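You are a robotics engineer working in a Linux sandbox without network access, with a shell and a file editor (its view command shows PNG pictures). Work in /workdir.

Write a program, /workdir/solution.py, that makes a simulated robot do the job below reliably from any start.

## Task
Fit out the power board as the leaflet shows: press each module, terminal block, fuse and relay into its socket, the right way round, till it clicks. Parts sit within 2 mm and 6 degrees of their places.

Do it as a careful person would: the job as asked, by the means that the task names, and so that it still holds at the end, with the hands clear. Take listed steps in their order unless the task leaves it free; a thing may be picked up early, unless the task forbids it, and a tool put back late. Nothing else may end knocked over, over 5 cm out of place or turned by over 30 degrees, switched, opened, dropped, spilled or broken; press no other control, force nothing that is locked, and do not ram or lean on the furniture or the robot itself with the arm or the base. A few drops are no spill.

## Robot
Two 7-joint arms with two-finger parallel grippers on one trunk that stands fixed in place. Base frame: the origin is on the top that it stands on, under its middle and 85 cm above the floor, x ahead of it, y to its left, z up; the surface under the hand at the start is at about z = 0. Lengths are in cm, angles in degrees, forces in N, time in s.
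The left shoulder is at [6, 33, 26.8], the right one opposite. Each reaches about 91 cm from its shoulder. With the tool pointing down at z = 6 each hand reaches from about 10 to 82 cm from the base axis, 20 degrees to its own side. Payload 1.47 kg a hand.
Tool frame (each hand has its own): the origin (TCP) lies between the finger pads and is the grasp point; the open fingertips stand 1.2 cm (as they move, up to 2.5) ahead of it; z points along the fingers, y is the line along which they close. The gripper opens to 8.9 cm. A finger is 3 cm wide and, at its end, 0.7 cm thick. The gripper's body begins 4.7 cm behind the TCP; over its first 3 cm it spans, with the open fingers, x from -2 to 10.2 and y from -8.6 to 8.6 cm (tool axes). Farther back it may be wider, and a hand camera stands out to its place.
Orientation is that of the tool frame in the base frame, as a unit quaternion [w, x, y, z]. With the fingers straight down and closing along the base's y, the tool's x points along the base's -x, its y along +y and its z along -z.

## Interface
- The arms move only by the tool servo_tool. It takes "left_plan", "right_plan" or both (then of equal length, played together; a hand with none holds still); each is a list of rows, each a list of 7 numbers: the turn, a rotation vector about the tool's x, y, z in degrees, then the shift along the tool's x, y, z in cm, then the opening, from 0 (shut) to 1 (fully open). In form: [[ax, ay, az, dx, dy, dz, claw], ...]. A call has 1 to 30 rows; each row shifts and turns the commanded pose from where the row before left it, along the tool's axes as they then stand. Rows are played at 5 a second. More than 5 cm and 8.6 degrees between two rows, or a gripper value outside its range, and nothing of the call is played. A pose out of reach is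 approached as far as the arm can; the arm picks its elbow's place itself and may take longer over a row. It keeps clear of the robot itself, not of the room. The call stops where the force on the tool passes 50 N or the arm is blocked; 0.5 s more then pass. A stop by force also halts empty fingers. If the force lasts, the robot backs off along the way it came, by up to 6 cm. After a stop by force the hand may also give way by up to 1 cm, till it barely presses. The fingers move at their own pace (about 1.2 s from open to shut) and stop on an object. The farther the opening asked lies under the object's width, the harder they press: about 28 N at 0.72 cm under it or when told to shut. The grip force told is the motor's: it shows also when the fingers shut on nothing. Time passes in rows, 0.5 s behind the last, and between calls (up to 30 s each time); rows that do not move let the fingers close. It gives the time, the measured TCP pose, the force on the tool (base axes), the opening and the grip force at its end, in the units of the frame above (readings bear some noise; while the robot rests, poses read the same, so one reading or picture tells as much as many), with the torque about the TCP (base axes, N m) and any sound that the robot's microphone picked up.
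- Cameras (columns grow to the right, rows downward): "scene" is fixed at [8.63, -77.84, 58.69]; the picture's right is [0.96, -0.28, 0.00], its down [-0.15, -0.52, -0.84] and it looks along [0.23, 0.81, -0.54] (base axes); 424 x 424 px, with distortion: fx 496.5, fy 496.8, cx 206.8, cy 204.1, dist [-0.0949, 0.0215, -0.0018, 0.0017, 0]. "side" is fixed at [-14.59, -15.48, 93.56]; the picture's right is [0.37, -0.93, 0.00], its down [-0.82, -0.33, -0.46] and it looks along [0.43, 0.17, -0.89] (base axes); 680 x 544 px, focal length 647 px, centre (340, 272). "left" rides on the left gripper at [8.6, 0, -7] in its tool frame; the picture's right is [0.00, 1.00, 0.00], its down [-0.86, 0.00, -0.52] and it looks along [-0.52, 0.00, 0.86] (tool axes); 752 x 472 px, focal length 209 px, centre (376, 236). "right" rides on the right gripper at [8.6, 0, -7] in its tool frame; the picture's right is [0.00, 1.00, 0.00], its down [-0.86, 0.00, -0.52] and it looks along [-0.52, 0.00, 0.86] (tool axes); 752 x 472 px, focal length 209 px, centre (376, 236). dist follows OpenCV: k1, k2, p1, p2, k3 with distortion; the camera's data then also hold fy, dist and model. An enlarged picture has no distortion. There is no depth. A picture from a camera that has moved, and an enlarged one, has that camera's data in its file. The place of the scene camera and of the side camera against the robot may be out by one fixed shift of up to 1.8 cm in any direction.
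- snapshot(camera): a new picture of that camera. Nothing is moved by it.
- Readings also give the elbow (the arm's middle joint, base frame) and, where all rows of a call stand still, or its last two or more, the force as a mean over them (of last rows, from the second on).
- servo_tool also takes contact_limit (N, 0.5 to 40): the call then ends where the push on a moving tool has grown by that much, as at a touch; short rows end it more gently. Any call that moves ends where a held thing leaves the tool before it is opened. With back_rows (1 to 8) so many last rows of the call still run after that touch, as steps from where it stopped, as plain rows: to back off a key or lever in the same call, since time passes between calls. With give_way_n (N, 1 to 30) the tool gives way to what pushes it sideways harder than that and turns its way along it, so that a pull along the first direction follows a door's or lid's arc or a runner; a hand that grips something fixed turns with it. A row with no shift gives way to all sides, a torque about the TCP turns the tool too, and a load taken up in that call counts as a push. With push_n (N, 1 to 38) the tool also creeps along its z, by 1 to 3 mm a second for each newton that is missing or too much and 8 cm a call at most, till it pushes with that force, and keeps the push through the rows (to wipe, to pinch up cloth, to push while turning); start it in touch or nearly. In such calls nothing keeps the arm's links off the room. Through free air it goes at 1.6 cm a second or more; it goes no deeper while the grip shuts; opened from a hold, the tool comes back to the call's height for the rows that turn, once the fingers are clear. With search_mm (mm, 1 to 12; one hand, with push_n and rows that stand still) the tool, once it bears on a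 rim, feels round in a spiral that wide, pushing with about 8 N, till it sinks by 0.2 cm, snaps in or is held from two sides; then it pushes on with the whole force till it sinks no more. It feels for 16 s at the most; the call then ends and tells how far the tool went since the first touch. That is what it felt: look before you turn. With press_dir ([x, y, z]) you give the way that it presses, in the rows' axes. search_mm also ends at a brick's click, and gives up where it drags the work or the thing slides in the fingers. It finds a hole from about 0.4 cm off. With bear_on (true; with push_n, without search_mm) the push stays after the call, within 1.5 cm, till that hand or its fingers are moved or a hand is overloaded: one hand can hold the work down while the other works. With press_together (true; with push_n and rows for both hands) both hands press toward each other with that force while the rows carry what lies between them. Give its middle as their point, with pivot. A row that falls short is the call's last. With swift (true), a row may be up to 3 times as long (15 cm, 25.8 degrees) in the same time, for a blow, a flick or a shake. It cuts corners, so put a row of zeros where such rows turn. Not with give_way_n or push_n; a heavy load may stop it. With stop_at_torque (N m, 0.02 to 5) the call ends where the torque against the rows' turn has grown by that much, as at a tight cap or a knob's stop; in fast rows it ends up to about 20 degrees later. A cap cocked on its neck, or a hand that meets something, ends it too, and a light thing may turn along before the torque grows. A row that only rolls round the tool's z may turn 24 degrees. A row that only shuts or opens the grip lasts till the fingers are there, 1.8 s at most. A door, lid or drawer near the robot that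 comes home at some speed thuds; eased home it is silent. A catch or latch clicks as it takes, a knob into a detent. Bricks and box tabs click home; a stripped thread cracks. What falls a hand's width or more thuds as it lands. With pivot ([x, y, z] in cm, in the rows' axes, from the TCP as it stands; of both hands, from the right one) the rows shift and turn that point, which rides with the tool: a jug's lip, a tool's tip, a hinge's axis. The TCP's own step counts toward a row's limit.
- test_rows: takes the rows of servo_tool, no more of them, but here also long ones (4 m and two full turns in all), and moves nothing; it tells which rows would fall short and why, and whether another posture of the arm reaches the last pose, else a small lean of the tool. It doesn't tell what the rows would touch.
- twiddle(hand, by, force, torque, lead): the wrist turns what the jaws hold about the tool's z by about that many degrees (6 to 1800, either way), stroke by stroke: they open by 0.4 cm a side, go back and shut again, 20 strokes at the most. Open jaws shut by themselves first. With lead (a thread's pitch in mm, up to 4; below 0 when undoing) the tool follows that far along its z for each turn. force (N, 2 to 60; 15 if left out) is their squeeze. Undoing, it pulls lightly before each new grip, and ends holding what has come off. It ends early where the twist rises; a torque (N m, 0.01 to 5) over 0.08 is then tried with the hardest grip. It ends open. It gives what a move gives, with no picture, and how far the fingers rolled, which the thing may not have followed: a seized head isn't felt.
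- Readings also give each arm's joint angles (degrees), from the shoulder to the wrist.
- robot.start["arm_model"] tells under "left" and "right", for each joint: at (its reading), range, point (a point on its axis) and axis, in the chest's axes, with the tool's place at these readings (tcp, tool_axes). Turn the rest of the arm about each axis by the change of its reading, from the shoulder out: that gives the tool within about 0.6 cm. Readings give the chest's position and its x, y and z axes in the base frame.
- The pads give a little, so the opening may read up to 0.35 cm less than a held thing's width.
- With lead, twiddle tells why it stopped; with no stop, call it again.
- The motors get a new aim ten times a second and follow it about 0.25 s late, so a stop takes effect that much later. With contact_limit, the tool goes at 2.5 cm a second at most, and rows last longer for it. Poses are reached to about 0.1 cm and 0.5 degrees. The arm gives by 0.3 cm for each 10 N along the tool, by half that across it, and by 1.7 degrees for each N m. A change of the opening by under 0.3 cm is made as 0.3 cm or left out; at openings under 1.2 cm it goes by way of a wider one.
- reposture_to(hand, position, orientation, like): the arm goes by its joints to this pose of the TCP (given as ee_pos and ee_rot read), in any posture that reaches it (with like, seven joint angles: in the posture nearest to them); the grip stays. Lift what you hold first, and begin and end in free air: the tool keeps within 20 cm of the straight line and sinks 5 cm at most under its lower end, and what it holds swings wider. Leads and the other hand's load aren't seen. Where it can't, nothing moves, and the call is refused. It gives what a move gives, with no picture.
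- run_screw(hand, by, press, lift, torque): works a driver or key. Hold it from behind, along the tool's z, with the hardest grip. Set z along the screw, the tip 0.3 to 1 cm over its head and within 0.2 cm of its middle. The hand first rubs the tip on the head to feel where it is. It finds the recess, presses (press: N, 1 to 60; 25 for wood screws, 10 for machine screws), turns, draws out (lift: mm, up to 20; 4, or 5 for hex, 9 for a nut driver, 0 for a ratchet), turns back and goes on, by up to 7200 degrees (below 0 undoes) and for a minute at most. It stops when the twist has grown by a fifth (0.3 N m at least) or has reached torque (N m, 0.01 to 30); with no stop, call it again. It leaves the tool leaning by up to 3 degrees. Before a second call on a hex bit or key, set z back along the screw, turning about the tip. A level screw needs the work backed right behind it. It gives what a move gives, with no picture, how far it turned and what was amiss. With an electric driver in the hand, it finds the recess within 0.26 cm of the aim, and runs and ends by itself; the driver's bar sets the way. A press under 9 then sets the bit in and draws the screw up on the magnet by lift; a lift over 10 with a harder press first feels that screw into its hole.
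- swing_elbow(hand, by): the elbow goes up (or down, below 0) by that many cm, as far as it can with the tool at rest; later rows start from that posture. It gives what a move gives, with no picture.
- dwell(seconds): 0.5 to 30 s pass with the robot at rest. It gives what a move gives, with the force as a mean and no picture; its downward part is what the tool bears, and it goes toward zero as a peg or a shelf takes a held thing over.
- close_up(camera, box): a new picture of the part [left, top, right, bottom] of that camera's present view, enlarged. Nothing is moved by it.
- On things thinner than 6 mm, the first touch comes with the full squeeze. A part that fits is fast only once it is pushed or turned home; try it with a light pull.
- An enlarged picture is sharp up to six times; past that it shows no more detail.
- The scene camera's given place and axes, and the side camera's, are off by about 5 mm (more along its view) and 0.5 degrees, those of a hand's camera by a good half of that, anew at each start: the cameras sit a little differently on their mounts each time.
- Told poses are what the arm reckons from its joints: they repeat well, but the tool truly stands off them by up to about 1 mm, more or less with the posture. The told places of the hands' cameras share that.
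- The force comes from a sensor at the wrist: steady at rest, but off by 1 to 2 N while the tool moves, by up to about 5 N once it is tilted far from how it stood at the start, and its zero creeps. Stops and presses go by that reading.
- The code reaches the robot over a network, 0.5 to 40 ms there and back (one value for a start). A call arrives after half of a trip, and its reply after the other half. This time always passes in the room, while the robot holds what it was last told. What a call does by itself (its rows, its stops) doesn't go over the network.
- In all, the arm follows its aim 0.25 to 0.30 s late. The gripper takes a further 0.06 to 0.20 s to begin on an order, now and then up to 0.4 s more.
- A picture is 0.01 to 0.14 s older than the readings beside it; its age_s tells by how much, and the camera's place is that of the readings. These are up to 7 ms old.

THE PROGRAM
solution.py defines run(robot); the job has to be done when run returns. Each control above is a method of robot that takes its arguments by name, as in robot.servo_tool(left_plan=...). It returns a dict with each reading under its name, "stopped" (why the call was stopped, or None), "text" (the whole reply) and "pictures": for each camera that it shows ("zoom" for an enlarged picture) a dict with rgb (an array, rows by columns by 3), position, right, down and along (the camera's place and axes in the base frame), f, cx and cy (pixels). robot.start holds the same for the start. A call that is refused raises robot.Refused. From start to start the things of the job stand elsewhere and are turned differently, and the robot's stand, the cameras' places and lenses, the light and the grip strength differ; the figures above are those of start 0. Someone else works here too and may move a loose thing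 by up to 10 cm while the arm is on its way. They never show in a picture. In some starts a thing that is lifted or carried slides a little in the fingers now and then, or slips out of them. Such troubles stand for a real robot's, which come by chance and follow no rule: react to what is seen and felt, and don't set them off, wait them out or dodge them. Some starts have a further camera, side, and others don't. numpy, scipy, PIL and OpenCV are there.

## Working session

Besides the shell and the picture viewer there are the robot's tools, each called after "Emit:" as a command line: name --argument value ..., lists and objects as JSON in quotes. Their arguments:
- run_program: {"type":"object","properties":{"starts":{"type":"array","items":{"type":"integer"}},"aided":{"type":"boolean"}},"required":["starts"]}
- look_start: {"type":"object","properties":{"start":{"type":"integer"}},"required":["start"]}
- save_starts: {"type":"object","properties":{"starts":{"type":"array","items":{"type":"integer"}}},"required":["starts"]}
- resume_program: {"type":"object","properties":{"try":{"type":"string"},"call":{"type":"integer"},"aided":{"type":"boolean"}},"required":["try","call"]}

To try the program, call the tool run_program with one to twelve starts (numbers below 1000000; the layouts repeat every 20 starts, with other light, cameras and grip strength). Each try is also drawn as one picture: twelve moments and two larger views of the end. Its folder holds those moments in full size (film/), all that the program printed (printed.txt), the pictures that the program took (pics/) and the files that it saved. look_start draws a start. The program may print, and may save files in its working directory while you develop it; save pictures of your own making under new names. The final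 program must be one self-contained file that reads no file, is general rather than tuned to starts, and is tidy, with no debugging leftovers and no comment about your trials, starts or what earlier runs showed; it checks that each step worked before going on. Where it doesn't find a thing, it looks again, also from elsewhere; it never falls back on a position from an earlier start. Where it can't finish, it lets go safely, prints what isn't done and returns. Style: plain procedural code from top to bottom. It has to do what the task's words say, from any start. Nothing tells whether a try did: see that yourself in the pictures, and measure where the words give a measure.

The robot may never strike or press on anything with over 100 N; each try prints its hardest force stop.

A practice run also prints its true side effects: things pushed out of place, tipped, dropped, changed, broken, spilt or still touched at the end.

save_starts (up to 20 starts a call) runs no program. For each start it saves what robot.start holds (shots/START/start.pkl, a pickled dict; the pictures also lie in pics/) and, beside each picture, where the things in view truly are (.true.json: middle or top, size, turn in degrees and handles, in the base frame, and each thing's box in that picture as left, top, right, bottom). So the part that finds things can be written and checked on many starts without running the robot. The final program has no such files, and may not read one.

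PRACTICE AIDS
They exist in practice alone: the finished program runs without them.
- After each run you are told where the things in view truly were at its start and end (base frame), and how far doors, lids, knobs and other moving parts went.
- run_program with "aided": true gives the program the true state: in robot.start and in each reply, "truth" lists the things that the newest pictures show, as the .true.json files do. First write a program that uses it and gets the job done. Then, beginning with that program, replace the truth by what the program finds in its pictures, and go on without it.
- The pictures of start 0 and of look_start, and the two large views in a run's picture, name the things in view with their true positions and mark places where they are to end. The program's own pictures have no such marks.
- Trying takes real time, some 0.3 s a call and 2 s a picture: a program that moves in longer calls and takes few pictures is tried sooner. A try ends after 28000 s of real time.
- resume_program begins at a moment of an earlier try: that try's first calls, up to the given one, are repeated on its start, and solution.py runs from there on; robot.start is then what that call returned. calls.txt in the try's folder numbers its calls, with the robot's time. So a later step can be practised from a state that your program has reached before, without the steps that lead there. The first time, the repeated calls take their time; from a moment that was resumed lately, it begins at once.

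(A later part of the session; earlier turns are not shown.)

```bash
cd /workdir && ls && wc -l src/*.py
```

```text
__pycache__
bak
dev
dv.sh
mk.sh
pics
runs
shots
solution.py
src
start0
tr.py
    53 src/a_head.py
    49 src/b_models.py
    76 src/b_models2.py
   151 src/c_fit.py
    71 src/d_arm.py
   149 src/e_space.py
   274 src/f_move.py
   138 src/g_board.py
   264 src/h_search.py
   156 src/i_find.py
   245 src/j_plan.py
   186 src/k_handle.py
   111 src/l_fit.py
   116 src/m_run.py
  2039 total
```

```bash
cd /workdir && cat mk.sh && cat src/a_head.py src/b_models.py src/b_models2.py
```

```text
#!/bin/bash
# usage: mk.sh [dev files to append]
cd /workdir; cat src/[a-z]_*.py > solution.py; for f in "$@"; do echo >> solution.py; cat dev/$f >> solution.py; done; python3 -m py_compile solution.py && wc -l solution.py
mkdir -p /tmp/imp && cd /tmp/imp && python3 -c "import runpy; runpy.run_path('/workdir/solution.py'); print('imports')" && python3 /workdir/dev/names.py
"""Fits out the power board in the leaflet's order: modules, terminal blocks, fuses, relays.

Lengths are in cm and angles in degrees. A pose is a 4 x 4 matrix.
"""
import functools
import itertools
from types import SimpleNamespace as Record

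import cv2
import numpy as np
from scipy.ndimage import minimum_filter1d
from scipy.optimize import least_squares
from scipy.spatial import ConvexHull
from scipy.spatial.transform import Rotation


# ---------------------------------------------------------------- poses

def pose(rot=np.eye(3), pos=(0, 0, 0)):
    T = np.eye(4)
    T[:3, :3], T[:3, 3] = rot, pos
    return T


def shift(x=0.0, y=0.0, z=0.0):
    return pose(pos=(x, y, z))


def turn(x=0.0, y=0.0, z=0.0):
    return pose(Rotation.from_rotvec([x, y, z], degrees=True).as_matrix())


def inverse(T):
    return pose(T[:3, :3].T, -T[:3, :3].T @ T[:3, 3])


def carry(T, points):
    return np.asarray(points, float) @ T[:3, :3].T + T[:3, 3]


def turn_vector(rot):
    return Rotation.from_matrix(rot).as_rotvec(degrees=True)


def unit(v):
    return v / (np.linalg.norm(v, axis=-1, keepdims=True) + 1e-12)


def apart(A, B):
    """Distance and angle between two poses."""
    return np.linalg.norm(A[:3, 3] - B[:3, 3]), np.linalg.norm(turn_vector(A[:3, :3].T @ B[:3, :3]))


# ---------------------------------------------------------------- what the kit looks like

PAINTS = {"bench": (120, 120, 120), "black": (30, 30, 30), "hole": (5, 5, 5), "white": (220, 220, 220), "metal": (150, 150, 150),
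          "print": (90, 90, 90), "gold": (124, 86, 30), "yellow": (170, 115, 12), "red": (175, 22, 14), "blue": (28, 55, 126),
          "purple": (60, 36, 84), "green": (45, 130, 50), "pcb green": (18, 75, 35)}
PAINT_INDEX = {name: k for k, name in enumerate(PAINTS)}


def edge_colour(inner, outer):
    """The direction in colour space along which an edge between two paints is looked for."""
    change = np.subtract(PAINTS[inner], PAINTS[outer], dtype=float)
    brightness = 0.3
    if "print" in (inner, outer) or (outer == "bench" and inner not in ("black", "white", "hole", "metal")):
        brightness = 0.0
    return unit(change - (1 - brightness) * change.mean())


EDGE_COLOUR = np.array([[edge_colour(inner, outer) for outer in PAINTS] for inner in PAINTS])


def block(xs, ys, zs, paint, bevel=0.0, edges=True):
    """A box; a single number stands for a span to both sides of zero."""
    spans = [sorted(span) if np.ndim(span) else (-span, span) for span in (xs, ys, zs)]
    return Record(low=[s[0] for s in spans], high=[s[1] for s in spans], paint=paint, bevel=bevel, edges=edges)


def about(middle, half):
    return middle - half, middle + half


def build_model(blocks, spacing=0.12):
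    """The boxes as arrays, with points spread along their edges."""
    model = Record(low=np.array([b.low for b in blocks], float), high=np.array([b.high for b in blocks], float),
                   paint=np.array([PAINT_INDEX[b.paint] for b in blocks]), bevel=np.array([b.bevel for b in blocks]))
    rows = []
    for k, b in enumerate(blocks):
        size = model.high[k] - model.low[k]
        for axis, side1, side2 in itertools.product(range(3), (0, 1), (0, 1)):
            count = int((size[axis] - 2 * b.bevel) / spacing) if b.edges else 0
            face1, face2 = np.eye(3)[(axis + 1) % 3], np.eye(3)[(axis + 2) % 3]
            for n in range(count):
                along = (b.bevel + (n + 0.5) / count * (size[axis] - 2 * b.bevel)) * np.eye(3)[axis]
                point = model.low[k] + along + size * (side1 * face1 + side2 * face2)
                rows.append([*point, *face1 * (2 * side1 - 1), *face2 * (2 * side2 - 1), k])
    rows = np.array(rows).reshape(-1, 10)
    model.edge = Record(point=rows[:, :3], face1=rows[:, 3:6], face2=rows[:, 6:9], box=rows[:, 9].astype(int))
    return model


# The board's frame: origin in the middle of its top face, x toward the relays, y toward the red fuse.
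# A part's frame: origin in the middle of the face that comes to rest on its socket, axes as the board's once fitted.
RELAY_SEATS = [(3.4, 6.6, 1.3), (3.4, 1.6, 1.3)]
FUSE_SEATS = {"red": (-0.8, 7.0, 0.9), "blue": (-0.8, 3.8, 0.9), "yellow": (-0.8, 0.6, 0.9)}
TERMINAL_SEATS = {2: (-4.4, 5.6, 0.8), 4: (-4.4, -1.2, 0.8)}
DRIVER_SEAT, CONTROLLER_SEAT = (3.2, -3.0, 0.85), (1.4, -7.2, 0.85)


def board_blocks():
    blocks = [block(5.89, 9.19, (-0.16, 0), "pcb green"), block(about(-0.6, 0.3), about(-3.4, 0.39), (0, 0.12), "black")]
    for x, y, top in RELAY_SEATS:
        blocks += [block(about(x, 1.49), about(y, 1.49), (0, top), "black"),
                   block((x - 1.458, x - 1.268), about(y, 1.31), (top, top + 0.003), "white"),
                   block((x - 1.5, x - 1.49), about(y, 1.31), (0.76, 1.19), "white")]
    for colour, (x, y, top) in FUSE_SEATS.items():
        blocks += [block(about(x, 0.445), about(y, 1.09), (0, top - 0.01), "black"),
                   block((x - 1.157, x - 0.543), about(y, 1.105), (0, 0.004), colour)]
    for poles, (x, y, top) in TERMINAL_SEATS.items():
        blocks += [block(about(x, 0.57), about(y, 0.254 * poles + 0.17), (0, top), "green"),
                   block(about(x, 0.373), about(y, 0.254 * poles - 0.026), (top, top + 0.003), "hole")]
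    for (x, y, top), length, row in ((DRIVER_SEAT, 1.1, 0.635), (CONTROLLER_SEAT, 1.99, 0.762)):
        blocks += [block(about(x, length), about(y + row, 0.21), (0, top), "yellow"),
                   block(about(x, length), about(y - row, 0.21), (0, top), "black")]
    return blocks


def pin_rows(count, row):
    blocks = []
    for y, paint in ((row, "yellow"), (-row, "black")):
        blocks.append(block(0.127 * count, about(y, 0.125), (0, 0.25), paint))
        blocks += [block(about(0.254 * (k - (count - 1) / 2), 0.032), about(y, 0.032), (-0.6, 0), "gold") for k in range(count)]
    return blocks


def controller_blocks():
    return [block(2.07, 0.905, (0.25, 0.41), "blue"), block(1.91, (0.625, 0.906), (0.41, 0.414), "yellow"),
            block((1.265, 2.15), 0.38, (0.41, 0.79), "metal", 0.05),
            block(about(-0.3, 0.36), 0.36, (0.41, 0.525), "black")] + pin_rows(15, 0.762)


def driver_blocks():
    return [block(1.185, 0.785, (0.25, 0.41), "purple"), block(1.025, (0.5, 0.786), (0.41, 0.414), "yellow"),
            block(0.455, 0.45, (0.5, 1.4), "metal"),
            block(about(-0.85, 0.14), 0.14, (0.41, 0.53), "metal", edges=False)] + pin_rows(8, 0.635)


def terminal_blocks(poles):
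    half = 0.254 * poles
    blocks = [block(0.75, half + 0.06, (0, 1.2), "green", 0.05), block(0.355, half - 0.045, (-0.69, 0), "green"),
              block(0.275, half - 0.125, (-0.8, -0.69), "green")]
    for y in 0.508 * np.arange(poles) + 0.254 - half:
        blocks += [block((-0.753, -0.75), about(y, 0.17), (0.3, 0.8), "black"),
                   block(about(-0.3, 0.17), about(y, 0.17), (1.2, 1.21), "metal", edges=False),
                   block(about(-0.3, 0.035), about(y, 0.16), (1.21, 1.215), "black")]
    return blocks


def fuse_blocks(colour):
    blocks = [block(0.2, 0.915, (0, 1.04), colour, 0.03), block(0.253, 0.948, (1.04, 1.235), colour, 0.03),
              block(0.16, 0.28, (1.235, 1.238), "print", edges=False)]
    for side in (1, -1):
        blocks += [block(0.04, (side * 0.2, side * 0.73), (-0.65, 0), "metal"),
                   block(0.08, about(side * 0.68, 0.09), (1.235, 1.238), "metal")]
    return blocks


def relay_blocks():
    return [block(1.39, 1.39, (0, 2.49), "black", 0.1), block((-1.27, -0.79), 1.215, (2.49, 2.493), "white"),
            block((-1.393, -1.39), 1.215, (0.19, 0.67), "white"), block((-0.35, 0.65), 1.05, (2.49, 2.492), "print", edges=False),
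            block(about(0.85, 0.04), 0.325, (-1.1, 0), "gold"), block(about(-0.9, 0.325), 0.04, (-1.1, 0), "gold"),
            block(0.325, about(0.9, 0.04), (-1.1, 0), "gold"), block(0.325, about(-0.9, 0.04), (-1.1, 0), "gold")]


BOARD = build_model(board_blocks(), 0.2)
```

```bash
cd /workdir && cat src/c_fit.py src/d_arm.py src/e_space.py
```

```text
# ---------------------------------------------------------------- fitting a model's edges to pictures

def project(view, points):
    """Pixel positions and depths of points given in the base frame."""
    q = (points - view.eye[:3, 3]) @ view.eye[:3, :3]
    depth = np.maximum(q[..., 2], 1e-3)
    return view.centre + view.f * q[..., :2] / depth[..., None], depth


def rays(view, pixels):
    flat = (np.asarray(pixels, float) - view.centre) / view.f
    return np.concatenate([flat, np.ones(flat.shape[:-1] + (1,))], -1) @ view.eye[:3, :3].T


def sample(image, pixels):
    grid = np.asarray(pixels, np.float32)
    return cv2.remap(image, grid[..., 0], grid[..., 1], cv2.INTER_LINEAR, borderMode=cv2.BORDER_REPLICATE)


def first_hit(model, origins, directions):
    """For each ray the first box that it meets (-1 for none) and how far along the ray that is."""
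    slope = (1 / np.where(abs(directions) < 1e-9, 1e-9, directions)).astype(np.float32)
    origins = np.broadcast_to(origins, directions.shape).astype(np.float32)
    near, far = np.float32(0), np.float32(1e9)
    for axis in range(3):
        a = (model.low[:, axis].astype(np.float32) - origins[:, axis, None]) * slope[:, axis, None]
        b = (model.high[:, axis].astype(np.float32) - origins[:, axis, None]) * slope[:, axis, None]
        near, far = np.maximum(near, np.minimum(a, b)), np.minimum(far, np.maximum(a, b))
    near = np.where(near <= far, near, np.inf)
    reach = near.min(1)
    return np.where(np.isfinite(reach), near.argmin(1), -1), reach


def hidden(view, points):
    """Which points lie outside the picture, or behind something known to stand in its way."""
    pixels, depth = project(view, points)
    height, width = view.image.shape[:2]
    out = (depth < 1) | (pixels < 3).any(-1) | (pixels[..., 0] > width - 4) | (pixels[..., 1] > height - 4)
    for model, T in view.blockers:
        eye = carry(inverse(T), view.eye[:3, 3])
        out |= first_hit(model, eye, carry(inverse(T), points) - eye)[1] < 0.998
    return out


def silhouette(model, eye):
    """The points on the model's edges where, seen from eye, one paint borders on another."""
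    edge = model.edge
    sight = eye - edge.point
    index = np.nonzero(((sight * edge.face1).sum(1) > 0) != ((sight * edge.face2).sum(1) > 0))[0]
    point, corner, box = edge.point[index], edge.face1[index] + edge.face2[index], edge.box[index]
    along = np.cross(edge.face1[index], edge.face2[index])
    outward = unit(np.cross(along, sight[index]))
    outward *= np.sign((outward * corner).sum(1))[:, None]
    inside, _ = first_hit(model, eye, point - 0.008 * outward - eye)
    outside, _ = first_hit(model, eye, point + 0.02 * outward - eye)
    inner, outer = model.paint[box], np.where(outside < 0, PAINT_INDEX["bench"], model.paint[outside])
    keep = (inside == box) & EDGE_COLOUR[inner, outer].any(1)
    point = point + model.bevel[box, None] * (outward - corner)
    return point[keep], along[keep], outward[keep], inner[keep], outer[keep]


def outline(model, T, view):
    """The model's edge points in a view, and the change of colour to expect across each."""
    found = silhouette(model, carry(inverse(T), view.eye[:3, 3]))
    shown = ~hidden(view, carry(T, found[0]))
    point, along, outward, inner, outer = (values[shown] for values in found)
    pixel = project(view, carry(T, point))[0]
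    normal = unit(project(view, carry(T, point + 0.01 * along))[0] - pixel)[:, ::-1] * [1, -1]
    normal *= np.sign((normal * (project(view, carry(T, point + 0.01 * outward))[0] - pixel)).sum(1))[:, None]
    either_way = ((inner == PAINT_INDEX["metal"]) | view.shadowless) & (outer == PAINT_INDEX["bench"])
    return Record(point=point, pixel=pixel, normal=normal, change=EDGE_COLOUR[inner, outer], either_way=either_way)


def edge_profiles(view, line, reach):
    """How strongly the picture shows the expected change at each whole step across the edge points."""
    steps = np.arange(-reach - 1, reach + 2)
    across = line.pixel[:, None] + steps[None, :, None] * line.normal[:, None]
    along = (line.normal[:, ::-1] * [1, -1])[:, None] * 1.5
    colours = sum(sample(view.image, across + k * along) for k in (-1, 0, 1)) / 3
    level = colours.mean(2)
    level = 0.5 * level.mean(1, keepdims=True) + 0.25 * (level[:, :-2] + level[:, 2:]) + 12
    change = (colours[:, :-2] - colours[:, 2:]) / level[..., None]
    profile = (change * line.change[:, None]).sum(2)
    return np.where(line.either_way[:, None], np.maximum(profile, 0.9 * abs(change.mean(2))), profile)


def nearest_peaks(profile, expected, window):
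    """The offset and strength of the best edge near the expected offset in each profile."""
    reach = profile.shape[1] // 2
    steps = np.arange(1 - reach, reach)
    middle = profile[:, 1:-1]
    peak = (middle >= profile[:, :-2]) & (middle > profile[:, 2:]) & (middle > 0)
    merit = np.sqrt(np.where(peak, middle, 0)) * np.exp(-0.5 * ((steps - expected[:, None]) / window) ** 2)
    rows, best = np.arange(len(profile)), merit.argmax(1)
    a, b, c = profile[rows, best], profile[rows, best + 1], profile[rows, best + 2]
    offset = steps[best] + np.clip(0.5 * (a - c) / np.minimum(a - 2 * b + c, -1e-6), -0.5, 0.5)
    return offset, np.where(merit[rows, best] > 1e-4, np.clip(b / 0.16 - 0.2, 0, 1), 0)


def fit_edges(terms, start, spread, windows=(0.12, 0.06, 0.03, 0.015), prior=None):
    """Finds the numbers x that lay model edges on picture edges.

    Each term is (model, view, placing), where placing(x) is the model's pose as that view has it. spread says
    how far each number may stray from prior. Returns x and the share of the edges that the pictures confirm.
    """
    x, spread = np.array(start, float), np.asarray(spread, float)
    prior = x.copy() if prior is None else prior
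    support = 0.0
    for window in windows:
        found = []
        for model, view, placing in terms:
            T = placing(x)
            line = outline(model, T, view)
            if len(line.point) < 4:
                continue
            scale = view.f / project(view, T[None, :3, 3])[1][0]
            width = max(window * scale, 0.9)
            slopes = np.zeros((len(line.point), len(x)))
            for k in np.nonzero(spread)[0]:
                moved = placing(x + 1e-3 * (np.arange(len(x)) == k))
                if abs(moved - T).max() > 0:
                    slopes[:, k] = ((project(view, carry(moved, line.point))[0] - line.pixel) * line.normal).sum(1) / 1e-3
            found.append((edge_profiles(view, line, int(2.5 * width) + 2), slopes, width, max(0.025 * scale, 1.2)))
        if not found:
            return x, 0.0
        step = np.zeros(len(x))
        for narrowing in (1.0, 0.8, 0.6, 0.5):
            normal_matrix = np.diag(1 / np.maximum(spread, 1e-6) ** 2)
            pull, agreement = normal_matrix @ (prior - x), []
            for profile, slopes, width, tolerance in found:
                offset, strength = nearest_peaks(profile, slopes @ step, width * narrowing)
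                miss = offset - slopes @ step
                weight = 0.5 * strength / (1 + (miss / (width * narrowing)) ** 2) ** 2 / width
                normal_matrix += slopes.T @ (slopes * weight[:, None])
                pull += slopes.T @ (weight * offset)
                agreement.append(strength * np.exp(-0.5 * (miss / tolerance) ** 2))
            step = np.linalg.solve(normal_matrix, pull)
        x += step
        support = np.concatenate(agreement).mean()
    return x, support


def nudged(T, x, frame):
    """T shifted by x[:3] along the axes of frame and turned by x[3:] about them."""
    return frame @ shift(*x[:3]) @ turn(*x[3:]) @ inverse(frame) @ T


def fit_pose(model, T, views, spread, windows=(0.12, 0.08, 0.05, 0.03, 0.015), frame=None, prior=None):
    frame = shift(*T[:3, 3]) if frame is None else frame
    x, support = fit_edges([(model, view, lambda x: nudged(T, x, frame)) for view in views], np.zeros(6), spread, windows, prior)
    return nudged(T, x, frame), support


# ---------------------------------------------------------------- the arms' geometry

DOWN = turn(y=180)
UPPER_ARM, FOREARM, WRIST_TO_TOOL = np.array([5.25, 0, 29.3]), np.array([-7.75, 0, 34.25]), np.array([-7.6, 0, 24.67])
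JOINT_LOW = np.array([-175, -116, -175, -3, -175, -95, -175.0])
JOINT_HIGH = np.array([175, 118, 175, 181, 175, 178, 175.0])


def about_y(angles):
    c, s, o = np.cos(np.radians(angles)), np.sin(np.radians(angles)), np.zeros(np.shape(angles))
    return np.stack([c, o, s, o, o + 1, o, -s, o, c], -1).reshape(np.shape(angles) + (3, 3))


def about_z(angles):
    c, s, o = np.cos(np.radians(angles)), np.sin(np.radians(angles)), np.zeros(np.shape(angles))
    return np.stack([c, -s, o, s, c, o, o, o, o + 1], -1).reshape(np.shape(angles) + (3, 3))


def arctan(y, x):
    return np.degrees(np.arctan2(y, x))


def link_frames(arm, postures):
    """Axes and origins of the seven links for each posture; the last pair is the tool's."""
    q = np.atleast_2d(postures) * arm.signs
    axes = [about_z(q[:, 0])]
    for k in range(1, 7):
        axes.append(axes[-1] @ (about_y if k % 2 else about_z)(q[:, k]))
    axes[6] = axes[6] * [-1, -1, 1]
    shoulder = np.broadcast_to(arm.shoulder, (len(q), 3))
    elbow = shoulder + axes[2] @ UPPER_ARM
    wrist = elbow + axes[3] @ FOREARM
    return axes, [shoulder, shoulder, elbow, elbow, wrist, wrist, wrist + axes[5] @ WRIST_TO_TOOL]


def tool_at(arm, posture):
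    axes, origins = link_frames(arm, posture)
    return pose(axes[6][0], origins[6][0])


def true_tool(arm, told, joints, zero):
    """Where the tool stands if each joint is off its reading by zero."""
    return tool_at(arm, joints + zero) @ inverse(tool_at(arm, joints)) @ told


def postures_for(arm, T, last_joint=np.arange(-172, 173, 4.0)):
    """All postures that put the tool at T, solved in closed form for each setting of the last joint."""
    hand_axes = (T[:3, :3] * [-1, -1, 1]) @ about_z(-last_joint)
    wrist = T[:3, 3] - arm.shoulder - hand_axes @ WRIST_TO_TOOL
    upper, fore = np.linalg.norm(UPPER_ARM), np.linalg.norm(FOREARM)
    bend = ((wrist ** 2).sum(1) - upper ** 2 - fore ** 2) / (2 * upper * fore)
    elbow = np.degrees(np.arccos(np.clip(bend, -1, 1))) + arctan(*UPPER_ARM[::2]) - arctan(*FOREARM[::2])
    lean = arctan(*(UPPER_ARM + about_y(elbow) @ FOREARM).T[::2])
    line, hinge = unit(wrist), hand_axes[:, :, 1]
    along = (line * hinge).sum(1)
    swivel = -along / (np.tan(np.radians(elbow - lean)) * np.sqrt(1 - along ** 2) + 1e-9)
    across = unit(hinge - along[:, None] * line)
    possible = (abs(bend) < 0.97) & (abs(swivel) < 1)
    found = []
    for way in (1, -1):
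        side = swivel[:, None] * across + way * np.sqrt(np.maximum(1 - swivel ** 2, 0))[:, None] * np.cross(line, across)
        A = np.stack([side, np.cross(line, side), line], -1) @ about_y(-lean)
        B = (A @ about_y(elbow)).transpose(0, 2, 1) @ hand_axes
        for sign in (1, -1):
            found.append(np.stack([arctan(sign * A[:, 1, 2], sign * A[:, 0, 2]), sign * arctan(np.hypot(A[:, 0, 2], A[:, 1, 2]), A[:, 2, 2]),
                                   arctan(sign * A[:, 2, 1], -sign * A[:, 2, 0]), elbow, arctan(-B[:, 0, 1], B[:, 1, 1]),
                                   arctan(-B[:, 2, 0], B[:, 2, 2]), last_joint], 1)[possible])
    found = np.concatenate(found) * arm.signs
    return found[((found > JOINT_LOW + 4) & (found < JOINT_HIGH - 4)).all(1)]


# ---------------------------------------------------------------- what must not be bumped

TABLE, MAT_TOP, FOAM_TOP = -2.08, -1.18, -0.18
WIDEST = 8.89
LOOSE_PARTS_HEIGHT = 4.8


def solids_of(blocks, T=np.eye(4)):
    """Rounded boxes, one in a row: axes, middle, half sizes of the core, and the radius around the core."""
    return placed(T, np.array([[*np.eye(3).ravel(), *np.add(b.high, b.low) / 2,
                                *np.maximum(np.subtract(b.high, b.low) / 2 - b.bevel, 0), b.bevel] for b in blocks]))


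def placed(T, solids):
    axes = T[:3, :3] @ solids[:, :9].reshape(-1, 3, 3)
    return np.c_[axes.reshape(-1, 9), carry(T, solids[:, 9:12]), solids[:, 12:]]


def balls_of(blocks, spacing):
    """Balls (x, y, z, radius) spread over the surfaces of rounded boxes."""
    balls = []
    for row in solids_of(blocks):
        counts = np.ceil(2 * row[12:15] / spacing).astype(int) + 1
        grid = np.array(list(itertools.product(*(np.linspace(-1, 1, n) for n in counts))))
        grid = grid[abs(grid).max(1) == 1]
        balls.append(np.c_[row[9:12] + grid * row[12:15], np.full(len(grid), row[15])])
    return np.concatenate(balls)


def as_solids(balls):
    return np.c_[np.tile(np.eye(3).ravel(), (len(balls), 1)), balls[:, :3], np.zeros((len(balls), 3)), balls[:, 3]]


def moved(T, balls):
    return np.c_[carry(T, balls[:, :3]), balls[:, 3]]


def gaps(balls, solids, within=4.0):
    """How far each ball is from the nearest solid, as long as that is less than within."""
    def distances(points, some):
        axes = some[:, :9].reshape(-1, 3, 3)
        local = (points @ axes.transpose(1, 0, 2).reshape(3, -1)).reshape(len(points), -1, 3)
        out = abs(local - np.einsum("nj,njk->nk", some[:, 9:12], axes)) - some[:, 12:15]
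        x, y, z = np.maximum(out, 0).transpose(2, 0, 1)
        return np.sqrt(x * x + y * y + z * z) + np.minimum(np.maximum(np.maximum(out[..., 0], out[..., 1]), out[..., 2]), 0) - some[:, 15]

    flat = balls.reshape(-1, 4)
    middle = (flat[:, :3].min(0) + flat[:, :3].max(0)) / 2
    spread = (np.linalg.norm(flat[:, :3] - middle, axis=1) + flat[:, 3]).max()
    near = solids[distances(middle[None], solids)[0] < spread + within]
    if not len(near):
        return np.full(balls.shape[:-1], within)
    return np.minimum(distances(flat[:, :3], near).min(1) - flat[:, 3], within).reshape(balls.shape[:-1])


def fingertip(opening):
    """How far the fingertips stand ahead of the tool's origin."""
    return np.sqrt(5.5 ** 2 - (opening / 2 - 0.9) ** 2) - 2.97


def finger_blocks(opening):
    tip, blocks = fingertip(opening), []
    for side in (1, -1):
        inner = side * opening / 2
        blocks += [block(1.6, (inner, inner + side * 0.72), (tip - 4.3, tip), "black"),
                   block(0.9, (inner + side * 0.5, inner + side * 1.4), (tip - 4.3, tip - 0.65), "black")]
    return blocks


def palm_blocks(opening):
    tip = fingertip(opening)
    blocks = [block(2.7, 5.2, (-8, -4.4), "white", 1.0), block(3.6, 5.3, (-15, -7), "white", 1.5), block((-5.3, -3), 1.8, (-15, -8.3), "black")]
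    for side in (1, -1):
        inner = side * opening / 2
        blocks += [block(1.55, (inner, inner + side * 2.2), (tip - 7.2, tip - 3.7), "black", 0.4),
                   block(1.2, (inner + side, inner + side * 4.9), (-8, tip - 5.3), "black", 0.6)]
    return blocks


CAMERA_BLOCKS = [block((6.3, 10.2), 2.3, (-10.7, -6.7), "black", 0.5), block((3, 7.5), 1.0, (-13.5, -9), "black", 1.0)]
LINK_BALLS = np.array([  # link, place in its frame, radius
    (0, 0, 0, -22, 5), (0, 0, 0, -16, 5), (0, 0, 0, -10, 5), (0, 0, 0, -5, 5.5), (0, 0, 0, 0, 6), (1, 0, 6.5, 0, 6), (1, 0, 5, 8, 5.5),
    (1, 0, 1, 15, 5), (2, -4, 0, -9, 5), (2, 0, 3, 0, 5.5), (3, 0, -4, 0, 5.5), (3, -4, -3, 6, 5), (3, -7.75, 0, 12, 4.5),
    (3, -7.75, 0, 19, 4.5), (4, 0, -3, -9, 4.5), (4, 0, -6, -4, 4.3), (4, 0, -6, 0, 4.3), (5, 0, 1.5, 0, 4.3), (5, -4, 0, 0, 4.5),
    (5, -7.6, 0, 1, 4.5), (5, -7.6, 0, 6, 4.3), (6, 0, 2, -11.5, 4), (6, 0, -2, -11.5, 4), (6, 0, 2.7, -6.5, 3), (6, 0, -2.7, -6.5, 3),
    (6, 8.3, 0, -8.7, 3), (6, -4, 0, -11, 2.5), (6, 0, 0, -0.5, 2.8)])
LINKS = LINK_BALLS[:, 0].astype(int)
MAY_MEET = (LINKS[:, None] - LINKS[None, :] >= 3) & ((LINKS[None, :] < 2) | (LINKS[:, None] == 6))


@functools.lru_cache(maxsize=None)
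def hand_shape(opening):
    fingers, rest = finger_blocks(opening), palm_blocks(opening) + CAMERA_BLOCKS
    return Record(solids=solids_of(fingers + rest), body=balls_of(rest, 1.6), coarse=balls_of(fingers + rest, 4.4), tips=balls_of(fingers, 0.55),
                  model=build_model(fingers + palm_blocks(opening), 99))


def arm_balls(arm, postures):
    axes, origins = link_frames(arm, postures)
    mirror = np.array([1, arm.signs[0], 1])
    centres = np.stack([origins[link] + axes[link] @ (mirror * row[1:4]) for link, row in zip(LINKS, LINK_BALLS)], 1)
    return np.concatenate([centres, np.broadcast_to(LINK_BALLS[:, 4:], centres.shape[:2] + (1,))], -1)


def arm_solids(arm, posture, opening):
    """An arm as an obstacle for the other one, with the berth that the robot itself wants between them."""
    links = as_solids(arm_balls(arm, posture)[0][LINKS < 6] + [0, 0, 0, 1.2])
    return np.concatenate([links, placed(tool_at(arm, posture), hand_shape(round(opening, 1)).solids)])


def arm_gaps(arm, postures, solids):
    """For each posture how far the arm stays from the solids and from itself."""
    balls = arm_balls(arm, postures)
    a, b = np.nonzero(MAY_MEET)
    own = np.linalg.norm(balls[:, a, :3] - balls[:, b, :3], axis=-1) - balls[:, a, 3] - balls[:, b, 3]
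    return np.minimum(gaps(balls[:, (LINKS > 0) & (LINKS < 6)], solids).min(1), own.min(1))


def stand_solids(arms):
    """The post between the arms, and the flanges under them."""
    blocks = [block(4.7, 4.7, (-5, 14.7), None, 4.7), block((-10, 8), 3.2, (10, 13.5), None)]
    post = solids_of([block(2.4, 2.4, (-3, 80), None, 2.4)], shift(z=12) @ turn(y=-12))
    flanges = [solids_of([block(6.1, 2.6, (0, 1.2), None)], shift(*arm.shoulder[:2]) @ turn(z=angle))
               for arm in arms for angle in range(0, 180, 45)]
    columns = [solids_of([block(4.7, 4.7, (-5, 19), None, 4.7)], shift(*arm.shoulder[:2])) for arm in arms]
    return np.concatenate([solids_of(blocks), post] + flanges + columns)


def berth_solids(arms):
    """The room about the post and under the shoulders that the robot keeps its hands out of."""
    about_shoulder = [(x, 0, 6.15, 7.25) for x in (-1.75, 0, 1.75)] + [(x, 0, z, 6.5) for x in (-1, 1) for z in (11, 14, 17, 20)]
    return as_solids(np.concatenate([[(0, 0, 4.1, 5.6)]] + [np.add(about_shoulder, [*arm.shoulder[:2], 0, 0]) for arm in arms]))


def bench_solids(site, board):
    """The table and what is set up on it about the site (mat, fuse foam, leaflet, bench tools, drawers, shelf), and the board in its brackets."""
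    blocks = [block(150, 150, (TABLE - 9, TABLE), None), block(9.1, 25, (TABLE - 9, MAT_TOP), None),
              block(about(-4.8, 0.8), about(17.8, 6.3), (TABLE, FOAM_TOP), None),
              block((-7, 4.5), (36, 42), (TABLE, 2.2), None), block((-1.4, 3.6), (36.4, 42), (0, 4.1), None),
              block((-7, 4.5), (42, 51), (TABLE, 5), None), block((-15, 50), (51, 100), (TABLE, 12), None),
              block((29, 70), 150, (TABLE, 120), None), block((19, 70), (35, 150), (TABLE, 120), None)]
    leaflet = solids_of([block((0, 15), (-21.5, 23.5), (0, 30.2), None)], site @ shift(10.3, 0, TABLE) @ turn(y=26))
    mounted = [block(6.0, 9.3, (TABLE, 0), None), block(6.3, 9.65, (TABLE, -0.85), None), block((-5.0, -3.6), (-7.4, -5.0), (0, 1.2), None)]
    for x, y in itertools.product((1, -1), repeat=2):
        mounted += [block((x * 4.5, x * 6.72), (y * 7.9, y * 10.07), (TABLE, -0.42), None), block((x * 5, x * 5.8), (y * 8.3, y * 9.1), (0, 0.25), None)]
    mounted += [b for b in board_blocks() if b.high[2] - b.low[2] > 0.5]
    return np.concatenate([solids_of(blocks, site), leaflet, solids_of(mounted, board)])
```

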